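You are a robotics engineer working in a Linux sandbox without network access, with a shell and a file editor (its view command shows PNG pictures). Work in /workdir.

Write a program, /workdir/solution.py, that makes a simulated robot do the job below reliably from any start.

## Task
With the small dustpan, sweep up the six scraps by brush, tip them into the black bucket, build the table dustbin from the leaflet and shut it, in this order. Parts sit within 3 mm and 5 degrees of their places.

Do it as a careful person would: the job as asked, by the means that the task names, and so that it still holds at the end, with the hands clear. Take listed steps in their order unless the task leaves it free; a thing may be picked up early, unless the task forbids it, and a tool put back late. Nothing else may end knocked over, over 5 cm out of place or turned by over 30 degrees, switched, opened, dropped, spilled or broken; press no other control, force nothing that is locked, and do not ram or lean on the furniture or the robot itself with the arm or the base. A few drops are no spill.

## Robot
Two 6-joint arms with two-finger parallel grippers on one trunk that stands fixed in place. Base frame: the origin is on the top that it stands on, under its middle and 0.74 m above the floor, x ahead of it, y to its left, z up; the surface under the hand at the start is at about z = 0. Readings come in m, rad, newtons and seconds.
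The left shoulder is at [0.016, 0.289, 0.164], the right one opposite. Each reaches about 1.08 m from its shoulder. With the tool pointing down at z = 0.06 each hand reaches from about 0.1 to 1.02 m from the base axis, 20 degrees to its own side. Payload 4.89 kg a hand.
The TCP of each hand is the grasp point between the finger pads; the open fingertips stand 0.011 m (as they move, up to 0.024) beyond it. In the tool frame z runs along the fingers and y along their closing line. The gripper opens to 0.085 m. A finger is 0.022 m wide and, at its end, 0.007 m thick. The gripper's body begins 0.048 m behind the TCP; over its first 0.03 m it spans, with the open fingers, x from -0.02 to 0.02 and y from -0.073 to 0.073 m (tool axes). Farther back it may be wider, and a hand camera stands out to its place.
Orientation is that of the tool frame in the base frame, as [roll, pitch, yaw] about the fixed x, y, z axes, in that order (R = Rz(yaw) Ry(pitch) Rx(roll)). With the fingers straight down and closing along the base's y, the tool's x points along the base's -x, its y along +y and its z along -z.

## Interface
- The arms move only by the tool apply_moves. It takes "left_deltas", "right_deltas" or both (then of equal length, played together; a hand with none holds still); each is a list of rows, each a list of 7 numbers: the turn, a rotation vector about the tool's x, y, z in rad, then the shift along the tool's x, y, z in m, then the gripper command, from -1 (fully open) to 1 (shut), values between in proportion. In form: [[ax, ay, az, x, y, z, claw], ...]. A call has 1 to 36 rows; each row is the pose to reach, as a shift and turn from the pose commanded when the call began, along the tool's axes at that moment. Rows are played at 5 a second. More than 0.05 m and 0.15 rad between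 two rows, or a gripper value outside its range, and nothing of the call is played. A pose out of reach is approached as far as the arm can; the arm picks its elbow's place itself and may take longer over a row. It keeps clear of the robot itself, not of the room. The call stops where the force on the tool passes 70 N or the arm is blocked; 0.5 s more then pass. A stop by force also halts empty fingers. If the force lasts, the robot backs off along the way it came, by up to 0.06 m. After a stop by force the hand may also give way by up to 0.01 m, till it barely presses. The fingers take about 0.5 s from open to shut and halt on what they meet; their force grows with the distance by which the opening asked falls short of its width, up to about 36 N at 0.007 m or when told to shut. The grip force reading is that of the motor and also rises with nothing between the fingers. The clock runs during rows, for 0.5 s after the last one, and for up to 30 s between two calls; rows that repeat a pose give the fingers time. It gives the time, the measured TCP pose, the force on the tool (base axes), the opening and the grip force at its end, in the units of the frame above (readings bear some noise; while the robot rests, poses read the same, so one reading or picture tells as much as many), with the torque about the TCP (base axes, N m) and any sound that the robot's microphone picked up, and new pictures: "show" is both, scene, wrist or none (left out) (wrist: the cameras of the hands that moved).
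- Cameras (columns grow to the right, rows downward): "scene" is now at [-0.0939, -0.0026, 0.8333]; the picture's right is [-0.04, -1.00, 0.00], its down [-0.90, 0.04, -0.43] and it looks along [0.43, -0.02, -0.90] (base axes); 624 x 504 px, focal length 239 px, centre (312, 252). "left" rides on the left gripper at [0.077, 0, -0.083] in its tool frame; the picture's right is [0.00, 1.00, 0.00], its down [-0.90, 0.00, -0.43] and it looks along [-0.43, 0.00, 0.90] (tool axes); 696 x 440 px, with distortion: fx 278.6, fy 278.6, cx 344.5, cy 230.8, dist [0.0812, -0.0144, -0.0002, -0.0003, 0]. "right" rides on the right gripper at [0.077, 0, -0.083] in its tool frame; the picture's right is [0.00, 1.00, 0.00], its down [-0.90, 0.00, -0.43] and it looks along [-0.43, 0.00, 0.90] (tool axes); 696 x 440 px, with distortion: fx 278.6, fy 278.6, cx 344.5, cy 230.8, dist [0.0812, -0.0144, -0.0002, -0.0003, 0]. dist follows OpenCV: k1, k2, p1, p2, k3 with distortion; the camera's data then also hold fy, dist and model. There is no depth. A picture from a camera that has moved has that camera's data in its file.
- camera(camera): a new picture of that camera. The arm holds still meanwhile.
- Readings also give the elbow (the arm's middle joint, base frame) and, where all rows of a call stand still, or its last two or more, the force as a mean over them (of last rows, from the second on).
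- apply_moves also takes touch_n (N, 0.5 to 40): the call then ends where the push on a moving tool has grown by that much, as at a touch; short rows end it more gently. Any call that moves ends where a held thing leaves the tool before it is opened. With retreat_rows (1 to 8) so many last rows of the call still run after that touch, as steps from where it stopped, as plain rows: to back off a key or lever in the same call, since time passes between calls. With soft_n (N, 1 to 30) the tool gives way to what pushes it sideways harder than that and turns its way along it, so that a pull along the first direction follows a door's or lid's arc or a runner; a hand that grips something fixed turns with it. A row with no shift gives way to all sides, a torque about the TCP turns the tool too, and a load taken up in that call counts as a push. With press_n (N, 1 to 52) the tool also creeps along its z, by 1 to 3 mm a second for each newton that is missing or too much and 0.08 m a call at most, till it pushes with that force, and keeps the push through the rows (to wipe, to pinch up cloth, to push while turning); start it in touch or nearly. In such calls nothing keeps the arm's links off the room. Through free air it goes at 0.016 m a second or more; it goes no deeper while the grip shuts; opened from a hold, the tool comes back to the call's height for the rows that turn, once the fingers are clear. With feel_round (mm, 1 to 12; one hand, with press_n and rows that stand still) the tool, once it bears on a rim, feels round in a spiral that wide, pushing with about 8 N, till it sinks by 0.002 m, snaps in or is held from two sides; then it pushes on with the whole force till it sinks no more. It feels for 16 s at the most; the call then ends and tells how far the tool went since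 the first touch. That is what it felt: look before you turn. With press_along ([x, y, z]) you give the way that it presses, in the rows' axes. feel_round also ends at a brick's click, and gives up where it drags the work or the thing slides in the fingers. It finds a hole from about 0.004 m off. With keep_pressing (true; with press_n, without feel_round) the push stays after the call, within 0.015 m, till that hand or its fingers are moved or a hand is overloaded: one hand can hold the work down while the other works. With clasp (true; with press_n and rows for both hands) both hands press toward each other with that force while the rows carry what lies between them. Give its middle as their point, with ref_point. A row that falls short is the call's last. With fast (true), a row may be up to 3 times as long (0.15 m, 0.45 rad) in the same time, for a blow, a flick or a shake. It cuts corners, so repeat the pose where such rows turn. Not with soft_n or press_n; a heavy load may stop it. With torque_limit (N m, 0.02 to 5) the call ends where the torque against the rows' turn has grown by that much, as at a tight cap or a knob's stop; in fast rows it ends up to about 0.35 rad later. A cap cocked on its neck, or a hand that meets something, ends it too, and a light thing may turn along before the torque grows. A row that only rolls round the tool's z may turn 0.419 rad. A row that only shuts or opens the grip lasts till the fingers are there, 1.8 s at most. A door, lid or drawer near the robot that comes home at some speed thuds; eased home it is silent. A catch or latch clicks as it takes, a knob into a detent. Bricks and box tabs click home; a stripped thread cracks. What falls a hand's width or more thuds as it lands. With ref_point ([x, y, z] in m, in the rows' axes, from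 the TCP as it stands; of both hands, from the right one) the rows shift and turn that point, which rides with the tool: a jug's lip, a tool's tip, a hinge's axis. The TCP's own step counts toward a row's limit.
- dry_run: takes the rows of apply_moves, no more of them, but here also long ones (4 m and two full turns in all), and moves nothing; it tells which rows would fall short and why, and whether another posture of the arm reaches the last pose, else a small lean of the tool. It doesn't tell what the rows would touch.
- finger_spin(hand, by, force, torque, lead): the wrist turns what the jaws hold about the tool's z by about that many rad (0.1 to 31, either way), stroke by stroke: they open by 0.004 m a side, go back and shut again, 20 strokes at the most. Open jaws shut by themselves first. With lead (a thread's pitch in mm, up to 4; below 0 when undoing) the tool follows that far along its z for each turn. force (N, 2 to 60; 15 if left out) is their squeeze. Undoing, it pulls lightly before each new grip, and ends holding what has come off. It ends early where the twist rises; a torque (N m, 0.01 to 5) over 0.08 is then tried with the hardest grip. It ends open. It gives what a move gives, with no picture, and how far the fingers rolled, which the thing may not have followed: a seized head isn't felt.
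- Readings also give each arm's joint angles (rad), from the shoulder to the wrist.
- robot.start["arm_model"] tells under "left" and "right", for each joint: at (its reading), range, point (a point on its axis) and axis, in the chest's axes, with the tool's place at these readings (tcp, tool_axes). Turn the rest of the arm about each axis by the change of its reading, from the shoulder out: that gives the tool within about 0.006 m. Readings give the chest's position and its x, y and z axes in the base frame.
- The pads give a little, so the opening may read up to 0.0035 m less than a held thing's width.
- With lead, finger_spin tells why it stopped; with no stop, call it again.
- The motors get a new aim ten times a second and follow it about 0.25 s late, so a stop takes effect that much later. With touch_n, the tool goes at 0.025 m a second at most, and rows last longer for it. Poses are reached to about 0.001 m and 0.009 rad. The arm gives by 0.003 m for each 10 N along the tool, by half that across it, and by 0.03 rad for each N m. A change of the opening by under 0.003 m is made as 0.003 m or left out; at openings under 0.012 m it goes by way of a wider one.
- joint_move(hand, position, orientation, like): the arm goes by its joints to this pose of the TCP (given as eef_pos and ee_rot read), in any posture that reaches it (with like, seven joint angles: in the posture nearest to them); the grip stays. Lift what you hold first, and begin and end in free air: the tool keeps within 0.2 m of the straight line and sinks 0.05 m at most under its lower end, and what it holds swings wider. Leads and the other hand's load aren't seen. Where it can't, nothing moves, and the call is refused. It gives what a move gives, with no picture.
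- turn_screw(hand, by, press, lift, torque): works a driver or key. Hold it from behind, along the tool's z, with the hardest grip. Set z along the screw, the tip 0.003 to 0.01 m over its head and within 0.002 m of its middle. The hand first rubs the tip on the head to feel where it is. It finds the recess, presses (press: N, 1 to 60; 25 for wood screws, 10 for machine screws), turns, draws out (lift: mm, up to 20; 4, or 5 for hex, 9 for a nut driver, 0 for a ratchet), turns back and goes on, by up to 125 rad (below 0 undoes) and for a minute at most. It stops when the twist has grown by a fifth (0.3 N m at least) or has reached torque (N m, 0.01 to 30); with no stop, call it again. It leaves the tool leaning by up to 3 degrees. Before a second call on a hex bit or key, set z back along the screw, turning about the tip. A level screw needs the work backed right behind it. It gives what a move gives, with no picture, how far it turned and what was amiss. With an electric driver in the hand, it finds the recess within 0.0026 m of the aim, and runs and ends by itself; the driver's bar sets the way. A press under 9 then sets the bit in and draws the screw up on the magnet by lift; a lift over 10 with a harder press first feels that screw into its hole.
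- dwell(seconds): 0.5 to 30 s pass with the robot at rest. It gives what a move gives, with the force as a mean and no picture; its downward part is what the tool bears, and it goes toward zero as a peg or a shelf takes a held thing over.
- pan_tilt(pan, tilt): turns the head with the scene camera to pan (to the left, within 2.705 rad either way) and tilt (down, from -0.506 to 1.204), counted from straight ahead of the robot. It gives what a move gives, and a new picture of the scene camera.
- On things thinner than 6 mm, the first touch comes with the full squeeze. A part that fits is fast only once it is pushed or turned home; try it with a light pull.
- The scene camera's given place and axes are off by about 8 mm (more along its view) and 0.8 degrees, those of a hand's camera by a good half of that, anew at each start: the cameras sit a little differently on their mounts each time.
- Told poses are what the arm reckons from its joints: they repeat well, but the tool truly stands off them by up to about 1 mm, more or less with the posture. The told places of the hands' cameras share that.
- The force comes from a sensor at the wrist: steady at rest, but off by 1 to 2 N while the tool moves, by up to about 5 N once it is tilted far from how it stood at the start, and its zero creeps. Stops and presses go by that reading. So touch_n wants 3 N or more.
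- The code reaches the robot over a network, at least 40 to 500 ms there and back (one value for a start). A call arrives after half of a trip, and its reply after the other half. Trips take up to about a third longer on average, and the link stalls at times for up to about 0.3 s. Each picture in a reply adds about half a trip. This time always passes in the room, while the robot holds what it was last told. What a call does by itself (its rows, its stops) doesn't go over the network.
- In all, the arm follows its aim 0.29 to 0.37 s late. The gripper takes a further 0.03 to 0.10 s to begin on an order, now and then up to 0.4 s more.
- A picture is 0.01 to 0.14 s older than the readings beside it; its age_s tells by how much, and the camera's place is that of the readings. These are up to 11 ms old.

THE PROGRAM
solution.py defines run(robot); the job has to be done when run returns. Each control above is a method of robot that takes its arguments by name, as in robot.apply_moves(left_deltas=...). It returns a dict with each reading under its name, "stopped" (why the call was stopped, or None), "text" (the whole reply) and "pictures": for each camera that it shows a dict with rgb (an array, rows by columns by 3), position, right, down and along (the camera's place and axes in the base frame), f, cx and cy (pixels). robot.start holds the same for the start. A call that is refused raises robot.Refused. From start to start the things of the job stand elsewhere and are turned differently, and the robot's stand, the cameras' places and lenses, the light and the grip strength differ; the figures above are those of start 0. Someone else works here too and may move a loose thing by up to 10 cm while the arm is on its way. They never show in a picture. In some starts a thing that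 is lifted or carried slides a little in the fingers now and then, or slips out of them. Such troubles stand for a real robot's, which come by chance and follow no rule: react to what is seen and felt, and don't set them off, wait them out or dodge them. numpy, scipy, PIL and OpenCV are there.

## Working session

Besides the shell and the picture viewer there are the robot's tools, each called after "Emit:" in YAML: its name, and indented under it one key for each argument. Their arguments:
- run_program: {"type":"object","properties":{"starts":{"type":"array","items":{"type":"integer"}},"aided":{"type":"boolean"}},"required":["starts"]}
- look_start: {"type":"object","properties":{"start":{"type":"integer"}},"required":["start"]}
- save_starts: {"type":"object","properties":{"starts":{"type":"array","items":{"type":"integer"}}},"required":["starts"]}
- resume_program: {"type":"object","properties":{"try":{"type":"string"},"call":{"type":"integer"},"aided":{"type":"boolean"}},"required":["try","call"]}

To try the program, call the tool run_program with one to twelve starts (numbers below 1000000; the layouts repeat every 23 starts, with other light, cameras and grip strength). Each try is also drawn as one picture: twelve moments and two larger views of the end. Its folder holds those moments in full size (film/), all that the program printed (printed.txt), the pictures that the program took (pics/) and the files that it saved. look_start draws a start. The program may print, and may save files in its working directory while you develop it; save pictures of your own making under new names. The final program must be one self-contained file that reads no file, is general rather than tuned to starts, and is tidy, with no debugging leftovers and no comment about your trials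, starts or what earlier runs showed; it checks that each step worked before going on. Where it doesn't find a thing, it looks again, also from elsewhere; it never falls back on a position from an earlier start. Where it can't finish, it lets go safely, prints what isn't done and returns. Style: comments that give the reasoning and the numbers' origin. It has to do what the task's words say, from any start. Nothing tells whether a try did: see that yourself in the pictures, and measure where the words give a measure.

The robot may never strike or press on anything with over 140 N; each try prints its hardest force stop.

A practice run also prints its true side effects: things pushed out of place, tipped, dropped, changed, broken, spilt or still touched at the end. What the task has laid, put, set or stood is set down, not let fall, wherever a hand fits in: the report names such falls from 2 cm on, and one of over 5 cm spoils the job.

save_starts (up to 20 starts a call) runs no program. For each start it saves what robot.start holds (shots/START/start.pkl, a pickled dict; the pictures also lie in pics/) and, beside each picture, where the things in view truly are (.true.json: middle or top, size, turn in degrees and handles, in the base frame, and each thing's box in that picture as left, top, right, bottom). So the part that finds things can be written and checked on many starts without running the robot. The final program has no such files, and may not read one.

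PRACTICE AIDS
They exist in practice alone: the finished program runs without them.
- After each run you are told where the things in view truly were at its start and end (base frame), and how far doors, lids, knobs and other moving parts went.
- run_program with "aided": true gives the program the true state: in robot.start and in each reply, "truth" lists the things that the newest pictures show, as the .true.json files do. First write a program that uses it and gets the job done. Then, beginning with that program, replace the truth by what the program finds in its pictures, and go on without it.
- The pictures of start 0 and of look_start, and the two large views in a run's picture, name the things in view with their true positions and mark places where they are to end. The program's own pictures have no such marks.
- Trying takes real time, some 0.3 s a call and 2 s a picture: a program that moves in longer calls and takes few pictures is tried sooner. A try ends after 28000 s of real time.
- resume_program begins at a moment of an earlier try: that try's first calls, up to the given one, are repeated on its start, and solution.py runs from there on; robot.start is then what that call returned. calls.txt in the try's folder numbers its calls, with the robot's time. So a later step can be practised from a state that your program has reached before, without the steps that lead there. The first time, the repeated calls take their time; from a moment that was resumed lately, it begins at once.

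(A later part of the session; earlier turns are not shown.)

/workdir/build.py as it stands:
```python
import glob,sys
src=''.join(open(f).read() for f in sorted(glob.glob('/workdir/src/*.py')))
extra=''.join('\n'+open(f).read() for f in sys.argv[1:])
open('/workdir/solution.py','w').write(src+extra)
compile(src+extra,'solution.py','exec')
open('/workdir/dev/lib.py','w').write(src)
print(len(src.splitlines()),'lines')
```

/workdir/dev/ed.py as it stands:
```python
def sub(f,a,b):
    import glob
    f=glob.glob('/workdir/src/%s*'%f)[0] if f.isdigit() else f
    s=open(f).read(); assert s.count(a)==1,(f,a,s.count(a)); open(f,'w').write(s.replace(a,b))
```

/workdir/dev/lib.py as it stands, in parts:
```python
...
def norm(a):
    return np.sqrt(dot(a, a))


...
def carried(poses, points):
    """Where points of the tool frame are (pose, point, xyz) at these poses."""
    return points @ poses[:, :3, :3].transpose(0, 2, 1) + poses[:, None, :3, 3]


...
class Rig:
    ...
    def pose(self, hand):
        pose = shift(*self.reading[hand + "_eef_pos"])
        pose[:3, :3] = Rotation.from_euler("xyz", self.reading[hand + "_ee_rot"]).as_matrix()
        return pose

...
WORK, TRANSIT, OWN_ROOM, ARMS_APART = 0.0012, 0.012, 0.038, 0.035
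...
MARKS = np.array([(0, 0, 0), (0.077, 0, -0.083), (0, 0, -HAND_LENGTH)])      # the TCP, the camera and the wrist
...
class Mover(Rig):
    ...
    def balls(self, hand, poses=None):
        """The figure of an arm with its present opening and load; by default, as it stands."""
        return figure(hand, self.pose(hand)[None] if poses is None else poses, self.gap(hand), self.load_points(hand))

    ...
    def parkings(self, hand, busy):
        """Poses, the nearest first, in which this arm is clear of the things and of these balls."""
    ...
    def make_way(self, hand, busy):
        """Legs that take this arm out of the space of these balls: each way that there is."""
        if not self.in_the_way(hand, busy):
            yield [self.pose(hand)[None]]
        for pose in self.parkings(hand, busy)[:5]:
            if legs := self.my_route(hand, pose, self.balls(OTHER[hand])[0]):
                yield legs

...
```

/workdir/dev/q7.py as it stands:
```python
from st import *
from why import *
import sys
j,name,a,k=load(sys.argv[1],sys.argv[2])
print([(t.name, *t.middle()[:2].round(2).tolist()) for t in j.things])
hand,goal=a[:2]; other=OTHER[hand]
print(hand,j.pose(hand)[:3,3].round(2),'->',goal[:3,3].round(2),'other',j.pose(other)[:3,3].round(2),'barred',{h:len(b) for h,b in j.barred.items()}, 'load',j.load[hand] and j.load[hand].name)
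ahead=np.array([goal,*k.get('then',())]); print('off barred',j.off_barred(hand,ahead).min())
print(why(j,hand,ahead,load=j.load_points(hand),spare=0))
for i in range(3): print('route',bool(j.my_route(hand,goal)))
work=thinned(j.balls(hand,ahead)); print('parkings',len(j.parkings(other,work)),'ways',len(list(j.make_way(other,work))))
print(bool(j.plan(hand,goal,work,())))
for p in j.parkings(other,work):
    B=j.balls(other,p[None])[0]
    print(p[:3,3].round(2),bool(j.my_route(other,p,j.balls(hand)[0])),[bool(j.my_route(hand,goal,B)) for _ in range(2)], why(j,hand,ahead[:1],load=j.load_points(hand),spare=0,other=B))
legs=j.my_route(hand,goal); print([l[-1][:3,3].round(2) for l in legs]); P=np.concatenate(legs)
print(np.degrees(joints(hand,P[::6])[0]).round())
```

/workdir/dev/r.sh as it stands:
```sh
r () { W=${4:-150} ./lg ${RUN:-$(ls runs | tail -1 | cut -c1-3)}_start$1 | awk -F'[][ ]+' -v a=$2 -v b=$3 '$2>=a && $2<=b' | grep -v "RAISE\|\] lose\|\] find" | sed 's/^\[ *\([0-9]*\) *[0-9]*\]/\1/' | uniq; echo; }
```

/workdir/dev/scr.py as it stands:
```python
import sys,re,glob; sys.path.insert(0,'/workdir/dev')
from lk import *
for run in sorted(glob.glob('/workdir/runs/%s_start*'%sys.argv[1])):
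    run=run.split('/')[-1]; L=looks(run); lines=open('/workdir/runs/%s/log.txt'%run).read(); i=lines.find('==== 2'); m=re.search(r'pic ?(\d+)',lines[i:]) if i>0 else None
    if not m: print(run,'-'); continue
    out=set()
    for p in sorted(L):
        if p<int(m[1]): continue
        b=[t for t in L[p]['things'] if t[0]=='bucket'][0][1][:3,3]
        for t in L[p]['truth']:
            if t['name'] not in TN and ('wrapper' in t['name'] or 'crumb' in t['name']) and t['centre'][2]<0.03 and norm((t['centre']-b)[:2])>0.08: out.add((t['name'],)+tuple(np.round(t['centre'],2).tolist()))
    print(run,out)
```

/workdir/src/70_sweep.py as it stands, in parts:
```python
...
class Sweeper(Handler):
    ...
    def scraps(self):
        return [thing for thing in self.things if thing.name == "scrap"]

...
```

```bash
cd /workdir && cat > /tmp/e5.py <<'E'
import sys; sys.path.insert(0,'/workdir/dev')
from ed import sub
sub('60','''        return [poses[i] for i in np.argsort(cost) if gaps[i] > ARMS_APART]
''','''        found = []
        for i in np.argsort(cost):
            if gaps[i] > ARMS_APART and len(found) < 8 and all(norm(carried(poses[i] - pose[None], MARKS)).max() > 0.09 for pose in found):
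                found.append(poses[i])
        return found
''')
sub('60','''Poses, the nearest first, in which this arm is clear of the things and of these balls.''','''Eight distinct poses, the nearest first, in which this arm is clear of the things and of these balls.''')
sub('60','''self.parkings(hand, busy)[:5]:''','''self.parkings(hand, busy):''')
sub('60','''in itertools.islice(self.make_way(other, work), 3):''','''in self.make_way(other, work):''')
sub('70','''        self.toppled.clear()
        if not self.scraps():''','''        if not self.scraps():''')
sub('70','''            else:
                return
            if not self.scraps():''','''            else:
                return self.toppled.clear()
            if not self.scraps():''')
E
python3 /tmp/e5.py; python3 build.py dev/x_log.py; cat dev/all.sh; cd dev; export OMP_NUM_THREADS=1; python3 q7.py 057_start16 948_travel | sed -n 5,10p; ./all.sh 15 2 | cut -c1-400
```

```text
2842 lines
#!/bin/bash
export OMP_NUM_THREADS=1 OPENBLAS_NUM_THREADS=1; cd /workdir/dev; mkdir -p out
echo ${@:-$(seq 0 22)} | tr ' ' '\n' | xargs -P2 -I{} sh -c 'timeout 500 python3 fake.py {} > out/{}.txt 2>&1'
for n in ${@:-$(seq 0 22)}; do uniq out/$n.txt; done | cut -c1-420
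route True
route True
route True
parkings 6 ways 7
True
[0.38 0.15 0.5 ] True [False, False] n=1 
--- 15
163s calls 537 rows 5508 pics 171 strokes 6 site 0.30 -0.04 -90 plinth:r30/30 pan:r15/15 brush:r0/0 pan:l0/72 pan:r0/0 plinth:r0/0 roll:r0/0 roll:l0/0 pod:l0/0 shell:l6/0 bucket:l3/3 hoop:l0/0 collar:l2/0 hook:r15/15 comb:r12/15 label:l0/0 label:l45/45 label:l0/0
--- 2
Trouble: the right hand finds no way to [0.12 0.03 0.21].
212s calls 588 rows 5717 pics 187 strokes 6 site 0.20 0.00 -110 roll:r0/0 label:r0/0 pan:l15/15 brush:r15/15 bucket:l3/3 pan:r0/72 pan:l15/15 plinth:r0/0 roll:r0/0 roll:l0/0 pod:l0/0 shell:l0/0 bucket:r3/3 hoop:l0/0 collar:l0/0 hook:r0/0 comb:r15/15 label:r0/0 label:r45/45 label:r0/0 label:r0/0
```

```bash
cd /workdir && echo '{"cap":6000}' > dev/cfg.json
```

```text
(no output)
```

Emit:
run_program:
  starts: [24,25,26,27,28,29,30,31,32,33,34,35]
  aided: true

```text
start 24: the program ran to its end; ended at 2295 s after 1138 calls; force stops 0; side effects: none; picture: runs/058_start24/film.png
truly, at the start (base frame, m): small dustpan middle [0.251, -0.41, 0.02], turned -141.0 degrees; black bucket middle [0.232, 0.412, 0.057], turned -2.0 degrees; bin plinth middle [0.305, 0.031, 0.011], turned 102.0 degrees; small bag roll middle [0.42, -0.019, 0.013], turned 123.0 degrees; small bag roll middle [0.109, -0.07, 0.013], turned -85.0 degrees; liner hoop middle [0.367, 0.279, 0.006], turned -84.0 degrees; bin shell middle [0.257, 0.175, 0.069], turned 156.0 degrees; lid collar middle [0.426, 0.459, 0.018], turned -164.0 degrees; brush comb middle [0.368, 0.144, 0.008], turned -56.0 degrees; brush hook middle [0.454, -0.143, 0.012], turned -46.0 degrees; label clip middle [0.462, -0.337, 0.009], turned -35.0 degrees; leaflet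 middle [0.609, 0.049, 0.133], turned -90.0 degrees; hand brush middle [0.435, -0.242, 0.042], turned -10.0 degrees; table bin lid middle [0.445, 0.392, 0.085], turned to 96.0 degrees (shut 0.0, open 96.0); torn wrapper corner middle [0.369, -0.158, 0.006], turned 91.0 degrees
truly, at the end (base frame, m): small dustpan middle [0.252, -0.412, 0.02], turned -141.0 degrees; black bucket middle [0.303, 0.003, 0.103], turned 91.0 degrees; bin plinth middle [0.303, 0.002, 0.011], turned -90.0 degrees; bin shell middle [0.303, 0.002, 0.081], turned -90.0 degrees; lid collar middle [0.29, 0.002, 0.158], turned -90.0 degrees; brush comb middle [0.303, -0.09, 0.156], turned -90.0 degrees; brush hook middle [0.302, 0.094, 0.157], turned -90.0 degrees; label clip middle [0.225, 0.001, 0.156], turned -90.0 degrees; table bin lid middle [0.303, 0.002, 0.171], turned to 0.2 degrees (shut 0.0, open 96.0); hand brush middle [0.434, -0.242, 0.042], turned -9.0 degrees; bristles middle [0.433, -0.25, 0.015], turned to 0.0 degrees (shut -45.0, open 45.0); leaflet middle [0.609, 0.049, 0.133], turned -90.0 degrees; bristles middle [0.435, -0.233, 0.015], turned to -0.1 degrees (shut -45.0, open 45.0)
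truly, parts that move: table bin lid turns from 0 (shut) to 96 (open) degrees: 96 at the start, -0 to 96 on the way, 0.2 at the end; bristles turns from -45 (shut) to 45 (open) degrees: -0 at the start, -0.1 to -0 on the way, -0.1 at the end; bristles turns from -45 (shut) to 45 (open) degrees: -0 at the start, -0 to -0 on the way, -0 at the end; bristles turns from -45 (shut) to 45 (open) degrees: -0 at the start, -0 to -0 on the way, -0 at the end; bristles turns from -45 (shut) to 45 (open) degrees: -0.2 at the start, -0.2 to -0.2 on the way, -0.2 at the end; bristles turns from -45 (shut) to 45 (open) degrees: -0.3 at the start, -0.3 to -0 on the way, 0 at the end; bristles turns from -45 (shut) to 45 (open) degrees: -0.2 at the start, -0.2 to -0.1 on the way, -0.1 at the end; bristles turns from -45 (shut) to 45 (open) degrees: -0.3 at the start, -0.3 to -0.2 on the way, -0.2 at the end

start 25: the program ran to its end; ended at 2081 s after 1124 calls; force stops 0; side effects: none; picture: runs/058_start25/film.png
truly, at the start (base frame, m): small dustpan middle [0.277, -0.431, 0.02], turned 163.0 degrees; black bucket middle [0.258, 0.391, 0.057], turned 120.0 degrees; bin plinth middle [0.218, 0.0, 0.011], turned -125.0 degrees; small bag roll middle [0.356, 0.044, 0.013], turned -116.0 degrees; small bag roll middle [0.367, -0.257, 0.013], turned -55.0 degrees; charcoal pod middle [0.367, 0.3, 0.012], turned -115.0 degrees; liner hoop middle [0.401, 0.171, 0.006], turned -110.0 degrees; bin shell middle [0.245, 0.188, 0.069], turned 87.0 degrees; lid collar middle [0.536, 0.39, 0.018], turned 161.0 degrees; brush comb middle [0.438, -0.235, 0.011], turned -85.0 degrees; brush hook middle [0.397, -0.027, 0.012], turned 20.0 degrees; label clip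 middle [0.361, -0.094, 0.009], turned 104.0 degrees; leaflet middle [0.614, 0.018, 0.133], turned -90.0 degrees; table bin lid middle [0.513, 0.324, 0.085], turned to 96.0 degrees (shut 0.0, open 96.0); hand brush middle [0.435, -0.292, 0.042], turned -10.0 degrees
truly, at the end (base frame, m): small dustpan middle [0.297, -0.498, 0.02], turned 175.0 degrees; bin plinth middle [0.218, 0.002, 0.011], turned -125.0 degrees; bin shell middle [0.218, 0.002, 0.081], turned 55.0 degrees; lid collar middle [0.208, 0.009, 0.158], turned -125.0 degrees; brush comb middle [0.166, -0.073, 0.156], turned -125.0 degrees; brush hook middle [0.271, 0.078, 0.157], turned -125.0 degrees; label clip middle [0.154, 0.046, 0.156], turned -125.0 degrees; hand brush middle [0.436, -0.292, 0.042], turned -10.0 degrees; bristles middle [0.434, -0.3, 0.015], turned to 0.2 degrees (shut -45.0, open 45.0); bristles middle [0.437, -0.283, 0.015], turned to 0.0 degrees (shut -45.0, open 45.0); table bin lid middle [0.218, 0.002, 0.171], turned to 0.2 degrees (shut 0.0, open 96.0); leaflet middle [0.614, 0.018, 0.133], turned -90.0 degrees
truly, parts that move: table bin lid turns from 0 (shut) to 96 (open) degrees: 96 at the start, -0 to 96 on the way, 0.2 at the end; bristles turns from -45 (shut) to 45 (open) degrees: -0 at the start, -0 to 0.2 on the way, 0 at the end; bristles turns from -45 (shut) to 45 (open) degrees: -0 at the start, -0 to 0.2 on the way, 0.2 at the end; bristles turns from -45 (shut) to 45 (open) degrees: -0 at the start, -0 to -0 on the way, -0 at the end; bristles turns from -45 (shut) to 45 (open) degrees: 0 at the start, 0 to 0 on the way, 0 at the end; bristles turns from -45 (shut) to 45 (open) degrees: -0 at the start, -0 to -0 on the way, -0 at the end; bristles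 turns from -45 (shut) to 45 (open) degrees: 0 at the start, 0 to 0 on the way, 0 at the end; bristles turns from -45 (shut) to 45 (open) degrees: -0 at the start, -0 to -0 on the way, -0 at the end

start 26: the program ran to its end; ended at 2495 s after 1129 calls; force stops 0; side effects: none; picture: runs/058_start26/film.png
truly, at the start (base frame, m): small dustpan middle [0.23, -0.369, 0.02], turned -37.0 degrees; black bucket middle [0.226, 0.39, 0.057], turned 167.0 degrees; bin plinth middle [0.265, -0.009, 0.011], turned 171.0 degrees; small bag roll middle [0.326, 0.274, 0.013], turned -170.0 degrees; charcoal pod middle [0.39, -0.03, 0.012], turned 177.0 degrees; liner hoop middle [0.458, 0.147, 0.006], turned -84.0 degrees; bin shell middle [0.304, 0.108, 0.069], turned -25.0 degrees; lid collar middle [0.461, 0.42, 0.018], turned 20.0 degrees; brush comb middle [0.516, -0.265, 0.011], turned -44.0 degrees; brush hook middle [0.465, 0.027, 0.012], turned -171.0 degrees; label clip middle [0.372, -0.148, 0.009], turned 173.0 degrees; table bin lid middle [0.437, 0.486, 0.085], turned to 96.0 degrees (shut 0.0, open 96.0); hand brush middle [0.435, -0.292, 0.042], turned -10.0 degrees; bristles middle [0.436, -0.284, 0.015], turned to -0.0 degrees (shut -45.0, open 45.0); leaflet middle [0.614, 0.018, 0.133], turned -90.0 degrees
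truly, at the end (base frame, m): small dustpan middle [0.241, -0.381, 0.02], turned -49.0 degrees; bin plinth middle [0.284, 0.021, 0.011], turned 90.0 degrees; bin shell middle [0.284, 0.021, 0.081], turned -90.0 degrees; lid collar middle [0.271, 0.021, 0.158], turned -89.0 degrees; brush comb middle [0.285, -0.07, 0.156], turned -89.0 degrees; brush hook middle [0.283, 0.114, 0.157], turned -89.0 degrees; label clip middle [0.206, 0.02, 0.156], turned -89.0 degrees; hand brush middle [0.436, -0.292, 0.042], turned -10.0 degrees; table bin lid middle [0.284, 0.021, 0.171], turned to 0.2 degrees (shut 0.0, open 96.0); bristles middle [0.435, -0.3, 0.015], turned to 0.0 degrees (shut -45.0, open 45.0); bristles middle [0.438, -0.283, 0.015], turned to 0.0 degrees (shut -45.0, open 45.0); leaflet middle [0.614, 0.018, 0.133], turned -90.0 degrees
truly, parts that move: table bin lid turns from 0 (shut) to 96 (open) degrees: 96 at the start, -0 to 96 on the way, 0.2 at the end; bristles turns from -45 (shut) to 45 (open) degrees: -0 at the start, -0.2 to 0.1 on the way, 0 at the end; bristles turns from -45 (shut) to 45 (open) degrees: -0 at the start, -0 to -0 on the way, -0 at the end; bristles turns from -45 (shut) to 45 (open) degrees: -0 at the start, -0 to -0 on the way, -0 at the end; bristles turns from -45 (shut) to 45 (open) degrees: -0.2 at the start, -0.2 to -0.2 on the way, -0.2 at the end; bristles turns from -45 (shut) to 45 (open) degrees: -0.2 at the start, -0.2 to -0.2 on the way, -0.2 at the end; bristles turns from -45 (shut) to 45 (open) degrees: -0.1 at the start, -0.1 to -0.1 on the way, -0.1 at the end; bristles turns from -45 (shut) to 45 (open) degrees: -0.2 at the start, -0.2 to -0.1 on the way, -0.1 at the end

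start 27: the program ran to its end; ended at 688 s after 358 calls; force stops 0; side effects: none; picture: runs/058_start27/film.png
truly, at the start (base frame, m): small dustpan middle [0.133, -0.637, 0.02], turned 75.0 degrees; black bucket middle [0.202, 0.244, 0.057], turned 133.0 degrees; bin plinth middle [0.149, -0.18, 0.011], turned 64.0 degrees; small bag roll middle [0.41, -0.307, 0.013], turned 62.0 degrees; small bag roll middle [0.309, -0.225, 0.013], turned 167.0 degrees; charcoal pod middle [0.367, -0.498, 0.012], turned -169.0 degrees; liner hoop middle [0.393, -0.023, 0.006], turned -88.0 degrees; bin shell middle [0.149, 0.048, 0.069], turned 137.0 degrees; lid collar middle [0.458, 0.222, 0.018], turned 25.0 degrees; brush comb middle [0.309, -0.549, 0.011], turned -120.0 degrees; label clip middle [0.294, -0.096, 0.009], turned -150.0 degrees; leaflet middle [0.565, -0.158, 0.133], turned -89.0 degrees; hand brush middle [0.385, -0.442, 0.042], turned -10.0 degrees; bristles middle [0.386, -0.434, 0.015], turned to -0.0 degrees (shut -45.0, open 45.0); table bin lid middle [0.429, 0.285, 0.085], turned to 96.0 degrees (shut 0.0, open 96.0)
truly, at the end (base frame, m): small dustpan middle [0.107, -0.206, 0.02], turned 30.0 degrees; black bucket middle [0.202, 0.244, 0.057], turned 133.0 degrees; bin plinth middle [0.47, -0.6, 0.011], turned 65.0 degrees; small bag roll middle [0.41, -0.307, 0.013], turned 62.0 degrees; small bag roll middle [0.309, -0.225, 0.013], turned 167.0 degrees; charcoal pod middle [0.367, -0.498, 0.012], turned -169.0 degrees; liner hoop middle [0.393, -0.023, 0.006], turned -88.0 degrees; bin shell middle [0.149, 0.048, 0.069], turned 137.0 degrees; lid collar middle [0.458, 0.222, 0.018], turned 25.0 degrees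; brush comb middle [0.309, -0.549, 0.011], turned -120.0 degrees; label clip middle [0.294, -0.096, 0.009], turned -150.0 degrees; table bin lid middle [0.429, 0.285, 0.085], turned to 96.0 degrees (shut 0.0, open 96.0); hand brush middle [0.389, -0.445, 0.042], turned -10.0 degrees; bristles middle [0.391, -0.436, 0.015], turned to -0.2 degrees (shut -45.0, open 45.0); leaflet middle [0.565, -0.158, 0.133], turned -89.0 degrees
truly, parts that move: bristles turns from -45 (shut) to 45 (open) degrees: -0 at the start, -0.2 to 0.1 on the way, -0.2 at the end; table bin lid turns from 0 (shut) to 96 (open) degrees: 96 at the start, 96 to 96 on the way, 96 at the end; bristles turns from -45 (shut) to 45 (open) degrees: -0 at the start, -0 to -0 on the way, -0 at the end; bristles turns from -45 (shut) to 45 (open) degrees: -0 at the start, -0 to -0 on the way, -0 at the end; bristles turns from -45 (shut) to 45 (open) degrees: 0.1 at the start, 0.1 to 0.1 on the way, 0.1 at the end; bristles turns from -45 (shut) to 45 (open) degrees: -0.2 at the start, -0.2 to -0.2 on the way, -0.2 at the end; hot water pot lid turns from 0 (shut) to 85 (open) degrees: -0 at the start, -0 to -0 on the way, -0 at the end
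Stopped: there is no place from which to sweep the scraps up

start 28: the program ran to its end; ended at 2206 s after 1087 calls; force stops 0; side effects: none; picture: runs/058_start28/film.png
truly, at the start (base frame, m): small dustpan middle [0.195, -0.226, 0.02], turned -93.0 degrees; black bucket middle [0.323, 0.497, 0.057], turned 112.0 degrees; bin plinth middle [0.241, 0.092, 0.011], turned -156.0 degrees; small bag roll middle [0.534, -0.17, 0.013], turned -54.0 degrees; small bag roll middle [0.403, -0.121, 0.013], turned -145.0 degrees; charcoal pod middle [0.37, -0.044, 0.012], turned -15.0 degrees; liner hoop middle [0.41, 0.241, 0.006], turned -101.0 degrees; bin shell middle [0.238, 0.296, 0.069], turned -86.0 degrees; lid collar middle [0.563, 0.449, 0.018], turned 6.0 degrees; brush comb middle [0.356, 0.071, 0.011], turned -105.0 degrees; brush hook middle [0.381, 0.011, 0.012], turned 40.0 degrees; label clip middle [0.453, 0.072, 0.009], turned -20.0 degrees; leaflet middle [0.614, 0.118, 0.133], turned -90.0 degrees; hand brush middle [0.435, -0.192, 0.042], turned -10.0 degrees; bristles middle [0.436, -0.184, 0.015], turned to -0.0 degrees (shut -45.0, open 45.0); table bin lid middle [0.556, 0.518, 0.085], turned to 96.0 degrees (shut 0.0, open 96.0)
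truly, at the end (base frame, m): small dustpan middle [0.194, -0.228, 0.02], turned -93.0 degrees; bin plinth middle [0.201, 0.08, 0.011], turned 91.0 degrees; bin shell middle [0.201, 0.08, 0.081], turned 91.0 degrees; lid collar middle [0.189, 0.08, 0.158], turned -89.0 degrees; brush comb middle [0.203, -0.011, 0.156], turned -89.0 degrees; brush hook middle [0.199, 0.173, 0.157], turned -89.0 degrees; label clip middle [0.124, 0.079, 0.156], turned -89.0 degrees; leaflet middle [0.614, 0.118, 0.133], turned -90.0 degrees; table bin lid middle [0.202, 0.08, 0.171], turned to 0.2 degrees (shut 0.0, open 96.0); hand brush middle [0.436, -0.192, 0.042], turned -10.0 degrees; bristles middle [0.434, -0.2, 0.015], turned to 0.0 degrees (shut -45.0, open 45.0); bristles middle [0.437, -0.183, 0.015], turned to -0.1 degrees (shut -45.0, open 45.0)
truly, parts that move: bristles turns from -45 (shut) to 45 (open) degrees: -0 at the start, -0.1 to 0.1 on the way, 0 at the end; table bin lid turns from 0 (shut) to 96 (open) degrees: 96 at the start, -0 to 96 on the way, 0.2 at the end; bristles turns from -45 (shut) to 45 (open) degrees: -0 at the start, -0 to 0.2 on the way, 0.2 at the end; bristles turns from -45 (shut) to 45 (open) degrees: -0 at the start, -0 to -0 on the way, -0 at the end; bristles turns from -45 (shut) to 45 (open) degrees: 0.7 at the start, 0.7 to 0.7 on the way, 0.7 at the end; bristles turns from -45 (shut) to 45 (open) degrees: 0.2 at the start, 0.2 to 0.2 on the way, 0.2 at the end; bristles turns from -45 (shut) to 45 (open) degrees: 0.2 at the start, 0.2 to 0.2 on the way, 0.2 at the end; bristles turns from -45 (shut) to 45 (open) degrees: 0.2 at the start, 0.2 to 0.2 on the way, 0.2 at the end

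start 29: the program ran to its end; ended at 1756 s after 920 calls; force stops 0; side effects: none; picture: runs/058_start29/film.png
truly, at the start (base frame, m): small dustpan middle [0.186, -0.226, 0.02], turned 23.0 degrees; black bucket middle [0.25, 0.521, 0.057], turned -151.0 degrees; bin plinth middle [0.27, 0.098, 0.011], turned -90.0 degrees; small bag roll middle [0.436, 0.104, 0.013], turned -124.0 degrees; small bag roll middle [0.127, 0.099, 0.013], turned -110.0 degrees; charcoal pod middle [0.57, -0.165, 0.012], turned -73.0 degrees; liner hoop middle [0.405, 0.252, 0.006], turned -82.0 degrees; bin shell middle [0.223, 0.268, 0.069], turned 173.0 degrees; lid collar middle [0.508, 0.514, 0.018], turned 64.0 degrees; brush comb middle [0.351, -0.172, 0.011], turned 146.0 degrees; brush hook middle [0.494, -0.161, 0.012], turned -161.0 degrees; label clip middle [0.135, -0.026, 0.009], turned -124.0 degrees; leaflet middle [0.618, 0.111, 0.133], turned -87.0 degrees; hand brush middle [0.435, -0.192, 0.042], turned -10.0 degrees; paper crumb middle [0.385, -0.023, 0.007], turned 14.0 degrees; bristles middle [0.436, -0.184, 0.015], turned to -0.0 degrees (shut -45.0, open 45.0)
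truly, at the end (base frame, m): small dustpan middle [0.256, -0.299, 0.02], turned 15.0 degrees; black bucket middle [0.282, 0.099, 0.103], turned -89.0 degrees; bin plinth middle [0.28, 0.1, 0.011], turned -90.0 degrees; liner hoop middle [0.282, 0.099, 0.156], turned -89.0 degrees; bin shell middle [0.28, 0.1, 0.081], turned 90.0 degrees; lid collar middle [0.287, 0.197, 0.085], turned -83.0 degrees; brush comb middle [0.351, -0.172, 0.011], turned 146.0 degrees; brush hook middle [0.494, -0.161, 0.012], turned -161.0 degrees; label clip middle [0.135, -0.026, 0.009], turned -124.0 degrees; leaflet middle [0.618, 0.111, 0.133], turned -87.0 degrees; hand brush middle [0.433, -0.191, 0.042], turned -10.0 degrees; table bin lid middle [0.218, 0.131, 0.068], turned to 96.0 degrees (shut 0.0, open 96.0); bristles middle [0.432, -0.2, 0.015], turned to 0.0 degrees (shut -45.0, open 45.0)
truly, parts that move: bristles turns from -45 (shut) to 45 (open) degrees: -0 at the start, -0 to -0 on the way, 0 at the end; table bin lid turns from 0 (shut) to 96 (open) degrees: 96 at the start, 96 to 96 on the way, 96 at the end; bristles turns from -45 (shut) to 45 (open) degrees: -0 at the start, -0 to 0.1 on the way, 0.1 at the end; bristles turns from -45 (shut) to 45 (open) degrees: -0 at the start, -0 to -0 on the way, -0 at the end; bristles turns from -45 (shut) to 45 (open) degrees: 0.1 at the start, -0.2 to 0.1 on the way, -0.2 at the end; bristles turns from -45 (shut) to 45 (open) degrees: 0.1 at the start, 0 to 0.1 on the way, 0 at the end; bristles turns from -45 (shut) to 45 (open) degrees: 0.1 at the start, 0 to 0.1 on the way, -0 at the end; bristles turns from -45 (shut) to 45 (open) degrees: 0 at the start, 0 to 0 on the way, 0 at the end
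Stopped: no hand can get at the collar

start 30: the program ran to its end; ended at 3658 s after 1926 calls; force stops 0; side effects: none; picture: runs/058_start30/film.png
truly, at the start (base frame, m): small dustpan middle [0.272, -0.545, 0.02], turned 111.0 degrees; black bucket middle [0.209, 0.271, 0.057], turned -100.0 degrees; bin plinth middle [0.189, -0.133, 0.011], turned -156.0 degrees; small bag roll middle [0.533, -0.393, 0.013], turned 114.0 degrees; small bag roll middle [0.331, -0.395, 0.013], turned 4.0 degrees; charcoal pod middle [0.46, 0.135, 0.012], turned 164.0 degrees; liner hoop middle [0.379, -0.044, 0.006], turned 101.0 degrees; bin shell middle [0.209, 0.081, 0.069], turned -73.0 degrees; lid collar middle [0.421, 0.304, 0.018], turned -74.0 degrees; brush comb middle [0.38, 0.121, 0.011], turned -153.0 degrees; brush hook middle [0.43, -0.454, 0.012], turned -153.0 degrees; label clip middle [0.469, -0.238, 0.009], turned 174.0 degrees; hand brush middle [0.435, -0.392, 0.042], turned -10.0 degrees; bristles middle [0.434, -0.4, 0.015], turned to -0.0 degrees (shut -45.0, open 45.0); bristles middle [0.436, -0.384, 0.015], turned to -0.0 degrees (shut -45.0, open 45.0); foil crumb middle [0.337, -0.331, 0.005], turned -14.0 degrees
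truly, at the end (base frame, m): small dustpan middle [0.277, -0.542, 0.02], turned 112.0 degrees; black bucket middle [0.24, -0.097, 0.103], turned -90.0 degrees; bin plinth middle [0.24, -0.097, 0.011], turned 89.0 degrees; bin shell middle [0.24, -0.097, 0.081], turned -91.0 degrees; lid collar middle [0.227, -0.097, 0.158], turned -91.0 degrees; brush comb middle [0.239, -0.189, 0.156], turned -91.0 degrees; brush hook middle [0.242, -0.005, 0.157], turned -91.0 degrees; label clip middle [0.162, -0.096, 0.156], turned -91.0 degrees; hand brush middle [0.433, -0.392, 0.042], turned -8.0 degrees; bristles middle [0.434, -0.384, 0.015], turned to -0.1 degrees (shut -45.0, open 45.0); table bin lid middle [0.24, -0.097, 0.171], turned to 0.2 degrees (shut 0.0, open 96.0)
truly, parts that move: bristles turns from -45 (shut) to 45 (open) degrees: -0 at the start, -0.2 to -0 on the way, -0.1 at the end; bristles turns from -45 (shut) to 45 (open) degrees: -0 at the start, -0.1 to 0.1 on the way, -0 at the end; table bin lid turns from 0 (shut) to 96 (open) degrees: 96 at the start, -0 to 96 on the way, 0.2 at the end; bristles turns from -45 (shut) to 45 (open) degrees: -0 at the start, -0.2 to 19.4 on the way, -0.1 at the end; bristles turns from -45 (shut) to 45 (open) degrees: -0.3 at the start, -0.3 to -0.3 on the way, -0.3 at the end; bristles turns from -45 (shut) to 45 (open) degrees: -0.2 at the start, -0.2 to 0.1 on the way, -0 at the end; bristles turns from -45 (shut) to 45 (open) degrees: -0.2 at the start, -0.2 to -0.2 on the way, -0.2 at the end; bristles turns from -45 (shut) to 45 (open) degrees: -0.2 at the start, -0.2 to -0.2 on the way, -0.2 at the end

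start 31: the program ran to its end; ended at 1887 s after 1031 calls; force stops 0; side effects: none; picture: runs/058_start31/film.png
truly, at the start (base frame, m): small dustpan middle [0.246, -0.424, 0.02], turned -98.0 degrees; black bucket middle [0.27, 0.327, 0.057], turned -97.0 degrees; bin plinth middle [0.201, -0.048, 0.011], turned 125.0 degrees; small bag roll middle [0.442, -0.03, 0.013], turned -98.0 degrees; small bag roll middle [0.435, -0.095, 0.013], turned -131.0 degrees; charcoal pod middle [0.302, -0.317, 0.012], turned -166.0 degrees; liner hoop middle [0.383, 0.128, 0.006], turned -16.0 degrees; bin shell middle [0.202, 0.159, 0.069], turned -104.0 degrees; lid collar middle [0.566, 0.337, 0.018], turned -81.0 degrees; brush comb middle [0.354, -0.077, 0.011], turned 80.0 degrees; brush hook middle [0.417, -0.225, 0.012], turned -2.0 degrees; label clip middle [0.195, -0.24, 0.009], turned -117.0 degrees; hand brush middle [0.435, -0.342, 0.042], turned -10.0 degrees; leaflet middle [0.612, -0.026, 0.133], turned -90.0 degrees; bristles middle [0.436, -0.334, 0.015], turned to -0.0 degrees (shut -45.0, open 45.0); table bin lid middle [0.635, 0.348, 0.085], turned to 96.0 degrees (shut 0.0, open 96.0)
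truly, at the end (base frame, m): small dustpan middle [0.243, -0.424, 0.02], turned -97.0 degrees; black bucket middle [0.203, -0.049, 0.103], turned -56.0 degrees; bin plinth middle [0.203, -0.049, 0.011], turned 124.0 degrees; bin shell middle [0.203, -0.049, 0.081], turned -56.0 degrees; lid collar middle [0.192, -0.056, 0.158], turned -56.0 degrees; brush comb middle [0.254, -0.125, 0.156], turned -57.0 degrees; brush hook middle [0.151, 0.027, 0.157], turned -56.0 degrees; label clip middle [0.139, -0.093, 0.156], turned -56.0 degrees; hand brush middle [0.434, -0.343, 0.042], turned -10.0 degrees; bristles middle [0.432, -0.351, 0.015], turned to -0.0 degrees (shut -45.0, open 45.0); bristles middle [0.435, -0.334, 0.015], turned to 0.0 degrees (shut -45.0, open 45.0); leaflet middle [0.612, -0.026, 0.133], turned -90.0 degrees
truly, parts that move: bristles turns from -45 (shut) to 45 (open) degrees: -0 at the start, -0 to -0 on the way, 0 at the end; table bin lid turns from 0 (shut) to 96 (open) degrees: 96 at the start, -0 to 96 on the way, 0.2 at the end; bristles turns from -45 (shut) to 45 (open) degrees: -0 at the start, -0 to 0.1 on the way, 0.1 at the end; bristles turns from -45 (shut) to 45 (open) degrees: -0 at the start, -0.1 to -0 on the way, -0.1 at the end; bristles turns from -45 (shut) to 45 (open) degrees: 0.1 at the start, 0.1 to 0.1 on the way, 0.1 at the end; bristles turns from -45 (shut) to 45 (open) degrees: 0.1 at the start, 0.1 to 0.1 on the way, 0.1 at the end; bristles turns from -45 (shut) to 45 (open) degrees: 0.1 at the start, 0 to 0.1 on the way, 0 at the end; bristles turns from -45 (shut) to 45 (open) degrees: 0.1 at the start, 0 to 0.1 on the way, 0 at the end

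start 32: the program ran to its end; ended at 2640 s after 1196 calls; force stops 0; side effects: none; picture: runs/058_start32/film.png
truly, at the start (base frame, m): small dustpan middle [0.219, -0.535, 0.02], turned 89.0 degrees; black bucket middle [0.25, 0.314, 0.057], turned 83.0 degrees; bin plinth middle [0.165, -0.106, 0.011], turned -50.0 degrees; small bag roll middle [0.332, -0.178, 0.013], turned -105.0 degrees; small bag roll middle [0.519, -0.33, 0.013], turned 60.0 degrees; charcoal pod middle [0.415, -0.159, 0.012], turned 157.0 degrees; liner hoop middle [0.377, 0.044, 0.006], turned -81.0 degrees; bin shell middle [0.185, 0.105, 0.069], turned -6.0 degrees; lid collar middle [0.53, 0.276, 0.018], turned 51.0 degrees; brush comb middle [0.447, -0.255, 0.011], turned 19.0 degrees; brush hook middle [0.32, -0.124, 0.012], turned -15.0 degrees; label clip middle [0.362, -0.259, 0.009], turned 5.0 degrees; leaflet middle [0.614, -0.082, 0.133], turned -90.0 degrees; hand brush middle [0.435, -0.392, 0.042], turned -10.0 degrees; bristles middle [0.433, -0.401, 0.015], turned to -0.0 degrees (shut -45.0, open 45.0); bristles middle [0.436, -0.384, 0.015], turned to -0.0 degrees (shut -45.0, open 45.0)
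truly, at the end (base frame, m): small dustpan middle [0.217, -0.535, 0.02], turned 89.0 degrees; black bucket middle [0.201, -0.061, 0.103], turned -110.0 degrees; bin plinth middle [0.202, -0.059, 0.011], turned -111.0 degrees; bin shell middle [0.202, -0.059, 0.081], turned -111.0 degrees; lid collar middle [0.19, -0.055, 0.158], turned -111.0 degrees; brush comb middle [0.168, -0.145, 0.156], turned -111.0 degrees; brush hook middle [0.236, 0.027, 0.157], turned -111.0 degrees; label clip middle [0.129, -0.031, 0.156], turned -111.0 degrees; hand brush middle [0.436, -0.392, 0.042], turned -10.0 degrees; bristles middle [0.437, -0.384, 0.015], turned to -0.0 degrees (shut -45.0, open 45.0)
truly, parts that move: bristles turns from -45 (shut) to 45 (open) degrees: -0 at the start, -0 to 0.3 on the way, 0.3 at the end; bristles turns from -45 (shut) to 45 (open) degrees: -0 at the start, -0 to 0.5 on the way, 0.5 at the end; table bin lid turns from 0 (shut) to 96 (open) degrees: 96 at the start, -0 to 96 on the way, 0.2 at the end; bristles turns from -45 (shut) to 45 (open) degrees: -0 at the start, -0.1 to 0.1 on the way, -0 at the end; bristles turns from -45 (shut) to 45 (open) degrees: 0.2 at the start, 0.2 to 0.2 on the way, 0.2 at the end; bristles turns from -45 (shut) to 45 (open) degrees: 0.3 at the start, 0.2 to 0.3 on the way, 0.2 at the end; bristles turns from -45 (shut) to 45 (open) degrees: 0.1 at the start, 0.1 to 0.1 on the way, 0.1 at the end; bristles turns from -45 (shut) to 45 (open) degrees: 0.1 at the start, 0.1 to 0.1 on the way, 0.1 at the end

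start 33: the program ran to its end; ended at 2941 s after 1252 calls; force stops 0; side effects: desk brush tipped; picture: runs/058_start33/film.png
truly, at the start (base frame, m): small dustpan middle [0.258, -0.525, 0.02], turned 97.0 degrees; black bucket middle [0.207, 0.307, 0.057], turned -146.0 degrees; bin plinth middle [0.169, -0.1, 0.011], turned -163.0 degrees; small bag roll middle [0.394, -0.169, 0.013], turned -163.0 degrees; small bag roll middle [0.294, -0.142, 0.013], turned 47.0 degrees; charcoal pod middle [0.423, 0.2, 0.012], turned -86.0 degrees; liner hoop middle [0.43, 0.068, 0.006], turned -87.0 degrees; bin shell middle [0.218, 0.097, 0.069], turned -108.0 degrees; lid collar middle [0.432, 0.395, 0.018], turned 110.0 degrees; brush comb middle [0.413, -0.263, 0.011], turned -40.0 degrees; brush hook middle [0.333, -0.076, 0.012], turned -9.0 degrees; label clip middle [0.307, -0.401, 0.009], turned -38.0 degrees; leaflet middle [0.616, -0.097, 0.133], turned -89.0 degrees; hand brush middle [0.435, -0.392, 0.042], turned -10.0 degrees; bristles middle [0.434, -0.4, 0.015], turned to -0.0 degrees (shut -45.0, open 45.0); bristles middle [0.436, -0.384, 0.015], turned to -0.0 degrees (shut -45.0, open 45.0)
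truly, at the end (base frame, m): small dustpan middle [0.336, -0.4, 0.02], turned -180.0 degrees; black bucket middle [0.223, 0.312, 0.057], turned -149.0 degrees; bin plinth middle [0.169, -0.1, 0.011], turned -163.0 degrees; small bag roll middle [0.394, -0.169, 0.013], turned -163.0 degrees; small bag roll middle [0.294, -0.142, 0.013], turned 47.0 degrees; charcoal pod middle [0.423, 0.2, 0.012], turned -86.0 degrees; liner hoop middle [0.43, 0.068, 0.006], turned -87.0 degrees; bin shell middle [0.218, 0.097, 0.069], turned -108.0 degrees; lid collar middle [0.432, 0.395, 0.018], turned 110.0 degrees; brush comb middle [0.413, -0.263, 0.011], turned -40.0 degrees; brush hook middle [0.333, -0.076, 0.012], turned -9.0 degrees; label clip middle [0.485, -0.497, 0.009], turned -35.0 degrees; table bin lid middle [0.367, 0.371, 0.085], turned to 96.0 degrees (shut 0.0, open 96.0); milk sweet wrapper middle [0.371, -0.398, 0.01], turned -172.0 degrees; torn wrapper corner middle [0.373, -0.379, 0.009], turned 78.0 degrees; foil crumb middle [0.355, -0.388, 0.01], turned 64.0 degrees
truly, parts that move: bristles turns from -45 (shut) to 45 (open) degrees: -0 at the start, -0.3 to -0 on the way, -0.3 at the end; bristles turns from -45 (shut) to 45 (open) degrees: -0 at the start, -0 to -0 on the way, -0 at the end; table bin lid turns from 0 (shut) to 96 (open) degrees: 96 at the start, 96 to 96 on the way, 96 at the end; bristles turns from -45 (shut) to 45 (open) degrees: -0 at the start, -0.3 to 17 on the way, -0.1 at the end; bristles turns from -45 (shut) to 45 (open) degrees: -0.2 at the start, -0.2 to -0.2 on the way, -0.2 at the end; bristles turns from -45 (shut) to 45 (open) degrees: -0 at the start, -0 to -0 on the way, -0 at the end; bristles turns from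 -45 (shut) to 45 (open) degrees: -0.2 at the start, -0.2 to -0.2 on the way, -0.2 at the end; bristles turns from -45 (shut) to 45 (open) degrees: -0 at the start, -0 to -0 on the way, -0 at the end
CRASH

start 34: the program ran to its end; ended at 2352 s after 1141 calls; force stops 0; side effects: none; picture: runs/058_start34/film.png
truly, at the start (base frame, m): small dustpan middle [0.236, -0.433, 0.02], turned -66.0 degrees; black bucket middle [0.231, 0.44, 0.057], turned 105.0 degrees; bin plinth middle [0.218, 0.011, 0.011], turned 162.0 degrees; small bag roll middle [0.397, 0.009, 0.013], turned -118.0 degrees; small bag roll middle [0.372, -0.106, 0.013], turned 93.0 degrees; liner hoop middle [0.435, 0.123, 0.006], turned -90.0 degrees; bin shell middle [0.26, 0.186, 0.069], turned -90.0 degrees; lid collar middle [0.486, 0.409, 0.018], turned 31.0 degrees; brush comb middle [0.479, -0.217, 0.011], turned -86.0 degrees; brush hook middle [0.549, -0.238, 0.012], turned -51.0 degrees; label clip middle [0.104, -0.135, 0.009], turned 84.0 degrees; leaflet middle [0.613, 0.043, 0.133], turned -93.0 degrees; hand brush middle [0.435, -0.292, 0.042], turned -10.0 degrees; bristles middle [0.433, -0.301, 0.015], turned to -0.0 degrees (shut -45.0, open 45.0); bristles middle [0.436, -0.284, 0.015], turned to -0.0 degrees (shut -45.0, open 45.0); table bin lid middle [0.45, 0.469, 0.085], turned to 96.0 degrees (shut 0.0, open 96.0)
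truly, at the end (base frame, m): small dustpan middle [0.241, -0.449, 0.02], turned -77.0 degrees; bin plinth middle [0.302, 0.019, 0.011], turned -90.0 degrees; bin shell middle [0.302, 0.019, 0.081], turned -90.0 degrees; lid collar middle [0.289, 0.019, 0.158], turned -90.0 degrees; brush comb middle [0.301, -0.072, 0.156], turned -90.0 degrees; brush hook middle [0.303, 0.112, 0.157], turned -91.0 degrees; label clip middle [0.224, 0.02, 0.156], turned -90.0 degrees; hand brush middle [0.434, -0.291, 0.042], turned -10.0 degrees; table bin lid middle [0.302, 0.019, 0.171], turned to 0.2 degrees (shut 0.0, open 96.0); bristles middle [0.432, -0.3, 0.015], turned to -0.1 degrees (shut -45.0, open 45.0); bristles middle [0.436, -0.283, 0.015], turned to 0.1 degrees (shut -45.0, open 45.0); leaflet middle [0.613, 0.043, 0.133], turned -93.0 degrees
truly, parts that move: bristles turns from -45 (shut) to 45 (open) degrees: -0 at the start, -0 to 0.3 on the way, 0.3 at the end; bristles turns from -45 (shut) to 45 (open) degrees: -0 at the start, -0 to 0.4 on the way, 0.4 at the end; table bin lid turns from 0 (shut) to 96 (open) degrees: 96 at the start, -0 to 96 on the way, 0.2 at the end; bristles turns from -45 (shut) to 45 (open) degrees: -0 at the start, -0.1 to 0.1 on the way, 0.1 at the end; bristles turns from -45 (shut) to 45 (open) degrees: 0.2 at the start, 0.2 to 0.2 on the way, 0.2 at the end; bristles turns from -45 (shut) to 45 (open) degrees: 0.2 at the start, 0.1 to 0.2 on the way, 0.1 at the end; bristles turns from -45 (shut) to 45 (open) degrees: 0.2 at the start, 0.1 to 0.2 on the way, 0.1 at the end; bristles turns from -45 (shut) to 45 (open) degrees: 0.1 at the start, 0.1 to 0.1 on the way, 0.1 at the end

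start 35: the program ran to its end; ended at 2643 s after 1147 calls; force stops 0; side effects: none; picture: runs/058_start35/film.png
truly, at the start (base frame, m): small dustpan middle [0.246, -0.449, 0.02], turned -47.0 degrees; black bucket middle [0.326, 0.351, 0.057], turned 54.0 degrees; bin plinth middle [0.196, -0.045, 0.011], turned -35.0 degrees; small bag roll middle [0.467, -0.085, 0.013], turned -40.0 degrees; small bag roll middle [0.329, -0.08, 0.013], turned -173.0 degrees; charcoal pod middle [0.355, -0.22, 0.012], turned 0.0 degrees; liner hoop middle [0.418, 0.037, 0.006], turned -163.0 degrees; bin shell middle [0.202, 0.167, 0.069], turned -21.0 degrees; lid collar middle [0.528, 0.307, 0.018], turned 177.0 degrees; brush comb middle [0.479, -0.281, 0.011], turned 8.0 degrees; brush hook middle [0.43, -0.178, 0.012], turned -128.0 degrees; label clip middle [0.512, -0.338, 0.009], turned 103.0 degrees; table bin lid middle [0.525, 0.237, 0.085], turned to 96.0 degrees (shut 0.0, open 96.0); leaflet middle [0.62, -0.031, 0.133], turned -92.0 degrees; hand brush middle [0.435, -0.342, 0.042], turned -10.0 degrees; bristles middle [0.436, -0.334, 0.015], turned to -0.0 degrees (shut -45.0, open 45.0)
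truly, at the end (base frame, m): small dustpan middle [0.245, -0.449, 0.02], turned -46.0 degrees; bin plinth middle [0.24, -0.017, 0.011], turned -90.0 degrees; bin shell middle [0.24, -0.017, 0.081], turned 89.0 degrees; lid collar middle [0.227, -0.017, 0.158], turned -90.0 degrees; brush comb middle [0.239, -0.109, 0.156], turned -91.0 degrees; brush hook middle [0.24, 0.075, 0.157], turned -90.0 degrees; label clip middle [0.162, -0.017, 0.156], turned -90.0 degrees; hand brush middle [0.435, -0.342, 0.042], turned -10.0 degrees; bristles middle [0.434, -0.35, 0.015], turned to 0.2 degrees (shut -45.0, open 45.0); bristles middle [0.437, -0.333, 0.015], turned to 0.0 degrees (shut -45.0, open 45.0); table bin lid middle [0.24, -0.017, 0.171], turned to 0.2 degrees (shut 0.0, open 96.0)
truly, parts that move: table bin lid turns from 0 (shut) to 96 (open) degrees: 96 at the start, -0 to 96 on the way, 0.2 at the end; bristles turns from -45 (shut) to 45 (open) degrees: -0 at the start, -0.1 to 0.2 on the way, 0 at the end; bristles turns from -45 (shut) to 45 (open) degrees: -0 at the start, -0.2 to 0.2 on the way, 0.2 at the end; bristles turns from -45 (shut) to 45 (open) degrees: -0 at the start, -0 to -0 on the way, -0 at the end; bristles turns from -45 (shut) to 45 (open) degrees: -0.3 at the start, -0.3 to 0 on the way, 0 at the end; bristles turns from -45 (shut) to 45 (open) degrees: -0.2 at the start, -0.2 to -0.2 on the way, -0.2 at the end; bristles turns from -45 (shut) to 45 (open) degrees: -0.2 at the start, -0.2 to -0.2 on the way, -0.2 at the end; bristles turns from -45 (shut) to 45 (open) degrees: -0.1 at the start, -0.1 to -0.1 on the way, -0.1 at the end
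```

```bash
cd /workdir; cat > dev/sum.sh <<'E'
#!/bin/bash
# sum.sh RUN : troubles of each start
for d in $(ls -d /workdir/runs/$1_start* | sort -t t -k3 -n); do echo "== $(basename $d) $(tail -1 $d/calls.txt | cut -c1-30)"; grep -E "PRINT| drag " $d/log.txt | sed 's/^\[ *\([0-9]*\) *[0-9]*\] */\1 /; s/PRINT //; s/Trouble: //; s/; the commanded.*//; s/stopped in row [0-9]* ([a-z ]*)//' | cut -c1-120 | uniq | head -${2:-14}; done
E
chmod +x dev/sum.sh; dev/sum.sh 058; python3 dev/scr.py 058
```

```text
== 058_start24 1138 2294.9 s apply_moves
381 the pan is not where it was.
== 058_start25 1124 2081.1 s apply_moves
143 the fingers did not close as they should on the pan.
== 058_start26 1129 2494.8 s apply_moves
96 the left hand fell 0.042 m and 0.01 rad short.
857 the hook does not click.
880 the hook does not click.
== 058_start27 358 687.7 s apply_moves
352 there is no place from which to sweep the scraps up.
352 Stopped: there is no place from which to sweep the scraps up
== 058_start28 1087 2206.3 s apply_moves
== 058_start29 920 1755.8 s apply_moves
99 the pan is not where it was.
840 the left hand : the held thing left the tool
910 drag collar
910 no hand can get at the collar.
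910 drag collar
910 no hand can get at the collar.
910 drag collar
910 no hand can get at the collar.
910 drag collar
910 no hand can get at the collar.
910 drag collar
910 no hand can get at the collar.
910 drag collar
910 no hand can get at the collar.
== 058_start30 1926 3657.7 s apply_moves
153 the brush has slipped out of the fingers.
1474 the left hand : the held thing left the tool
1544 the right hand : the held thing left the tool
1581 drag comb
1628 drag comb
1672 drag comb
== 058_start31 1031 1887.1 s apply_moves
== 058_start32 1196 2640.0 s apply_moves
== 058_start33 1252 2941.2 s apply_moves
535 the brush has slipped out of the fingers.
604 drag brush
698 the fingers did not close as they should on the brush.
823 the fingers did not close as they should on the brush.
854 the fingers did not close as they should on the brush.
883 the fingers did not close as they should on the brush.
984 the fingers did not close as they should on the brush.
1063 the fingers did not close as they should on the brush.
1143 the fingers did not close as they should on the brush.
1165 the brush is not where it was.
1243 no hand can take the shell as it is needed.
1243 CRASH
== 058_start34 1141 2351.9 s apply_moves
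== 058_start35 1147 2642.6 s apply_moves
639 the left hand : the held thing left the tool
707 the left hand : the held thing left the tool
791 the left hand : the held thing left the tool
058_start24 set()
058_start25 set()
058_start26 set()
058_start27 -
058_start28 set()
058_start29 set()
058_start30 set()
058_start31 set()
058_start32 set()
058_start33 -
058_start34 set()
058_start35 set()
```

```bash
cd /workdir && . dev/r.sh; RUN=058 r 27 136 358 170 | grep -E "scraps pic|set_up|bring|PRINT|stroke|fu pan|locate|lose" | head -40; ls runs/058_start27/*.pkl | xargs -n1 basename | tr '\n' ' '; RUN=058 r 33 500 610 170; tail -25 runs/058_start33/printed.txt
```

```text
141 fu pan pic31 0.57/339 d[-0.4 -0.6 0. ] 0.2deg (149.9 -278.5 0.0 y30 t0.0) | T [ 1. -1. 0.] y30.0 t0
141 close_on brush <right w34 c1.16 at[ 9. 0. 51.] lean45>
170 fu pan pic37 0.58/847 d[-0.2 0.6 0. ] 0.2deg (149.4 -278.0 0.0 y30 t0.0) | T [ 1. -1. 0.] y30.0 t0
170 scraps pic 37 [(5, -49), (-41, -105), (53, -178), (21, -113), (83, -117), (-12, -161)]
186 stroke True
204 fu pan pic41 0.63/741 d[-0.5 0.2 0. ] 0.3deg (149.3 -277.5 0.0 y30 t0.0) | T [ 0. -1. 0.] y30.0 t0
204 scraps pic 41 [(53, -179), (84, -118)]
219 stroke True
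238 fu pan pic45 0.62/741 d[ 0.1 -0. 0. ] 0.1deg (149.4 -277.6 0.0 y30 t0.0) | T [ 0. -1. 0.] y30.0 t0
238 scraps pic 45 [(83, -105)]
254 stroke True
273 fu pan pic49 0.61/739 d[0. 0. 0.] 0.0deg (149.4 -277.6 0.0 y30 t0.0) | T [ 0. -1. 0.] y30.0 t0
273 scraps pic 49 []
340 scraps pic 62 []
352 scraps pic 65 [(665, -503), (665, -679), (665, -633), (665, -647), (665, -735), (665, -457)]
352 set_up 0.0
352 PRINT Trouble: there is no place from which to sweep the scraps up.
352 set_up 0.25
352 PRINT Trouble: there is no place from which to sweep the scraps up.
352 set_up 0.5
352 PRINT Trouble: there is no place from which to sweep the scraps up.
352 set_up 0.0
352 PRINT Trouble: there is no place from which to sweep the scraps up.
352 set_up 0.25
352 PRINT Trouble: there is no place from which to sweep the scraps up.
352 set_up 0.5
352 PRINT Trouble: there is no place from which to sweep the scraps up.
352 PRINT Stopped: there is no place from which to sweep the scraps up
at352_set_up.pkl looks.pkl snap1.pkl 502 stroke True
504 STOPPED stopped in row 8 (right hand): the held thing left the tool; the commanded pose is now the measured one
504 HEARD thud
527 fu pan pic85 0.66/705 d[ 0.9 -3.2 0. ] 3.3deg (329.7 -526.1 0.0 y-168 t0.0) | T [ 1. -1. 0.] y-168.0 t0
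527 scraps pic 85 [(-63, -272)]
535 hold brush pic86 d[ 0. -0. -0.] r[ 0. -0. 0.] (311.7 -200.3 35.2 y-3 t0.3) 
535 PRINT Trouble: the brush has slipped out of the fingers.
535 brush_in 0.25
553 locate brush 0.26 (97.3 -288.0 0.0 y32 t0.0) 
553 fallen brush pic 90 0.39 (113.6 -430.7 27.8 y67 t46.4) 5s
553 scan
587 locate brush 0.47 (494.5 -582.3 0.0 y63 t0.0) 
587 fallen brush pic 98 0.61 (609.9 105.8 19.7 y5 t32.8) 15s
604 locate brush 0.4 (621.5 98.6 -0.0 y-0 t0.0) 
604 fallen brush pic 102 0.44 (615.5 100.3 -2.2 y1 t1.8) 7s
604 drag brush

CRASH
```

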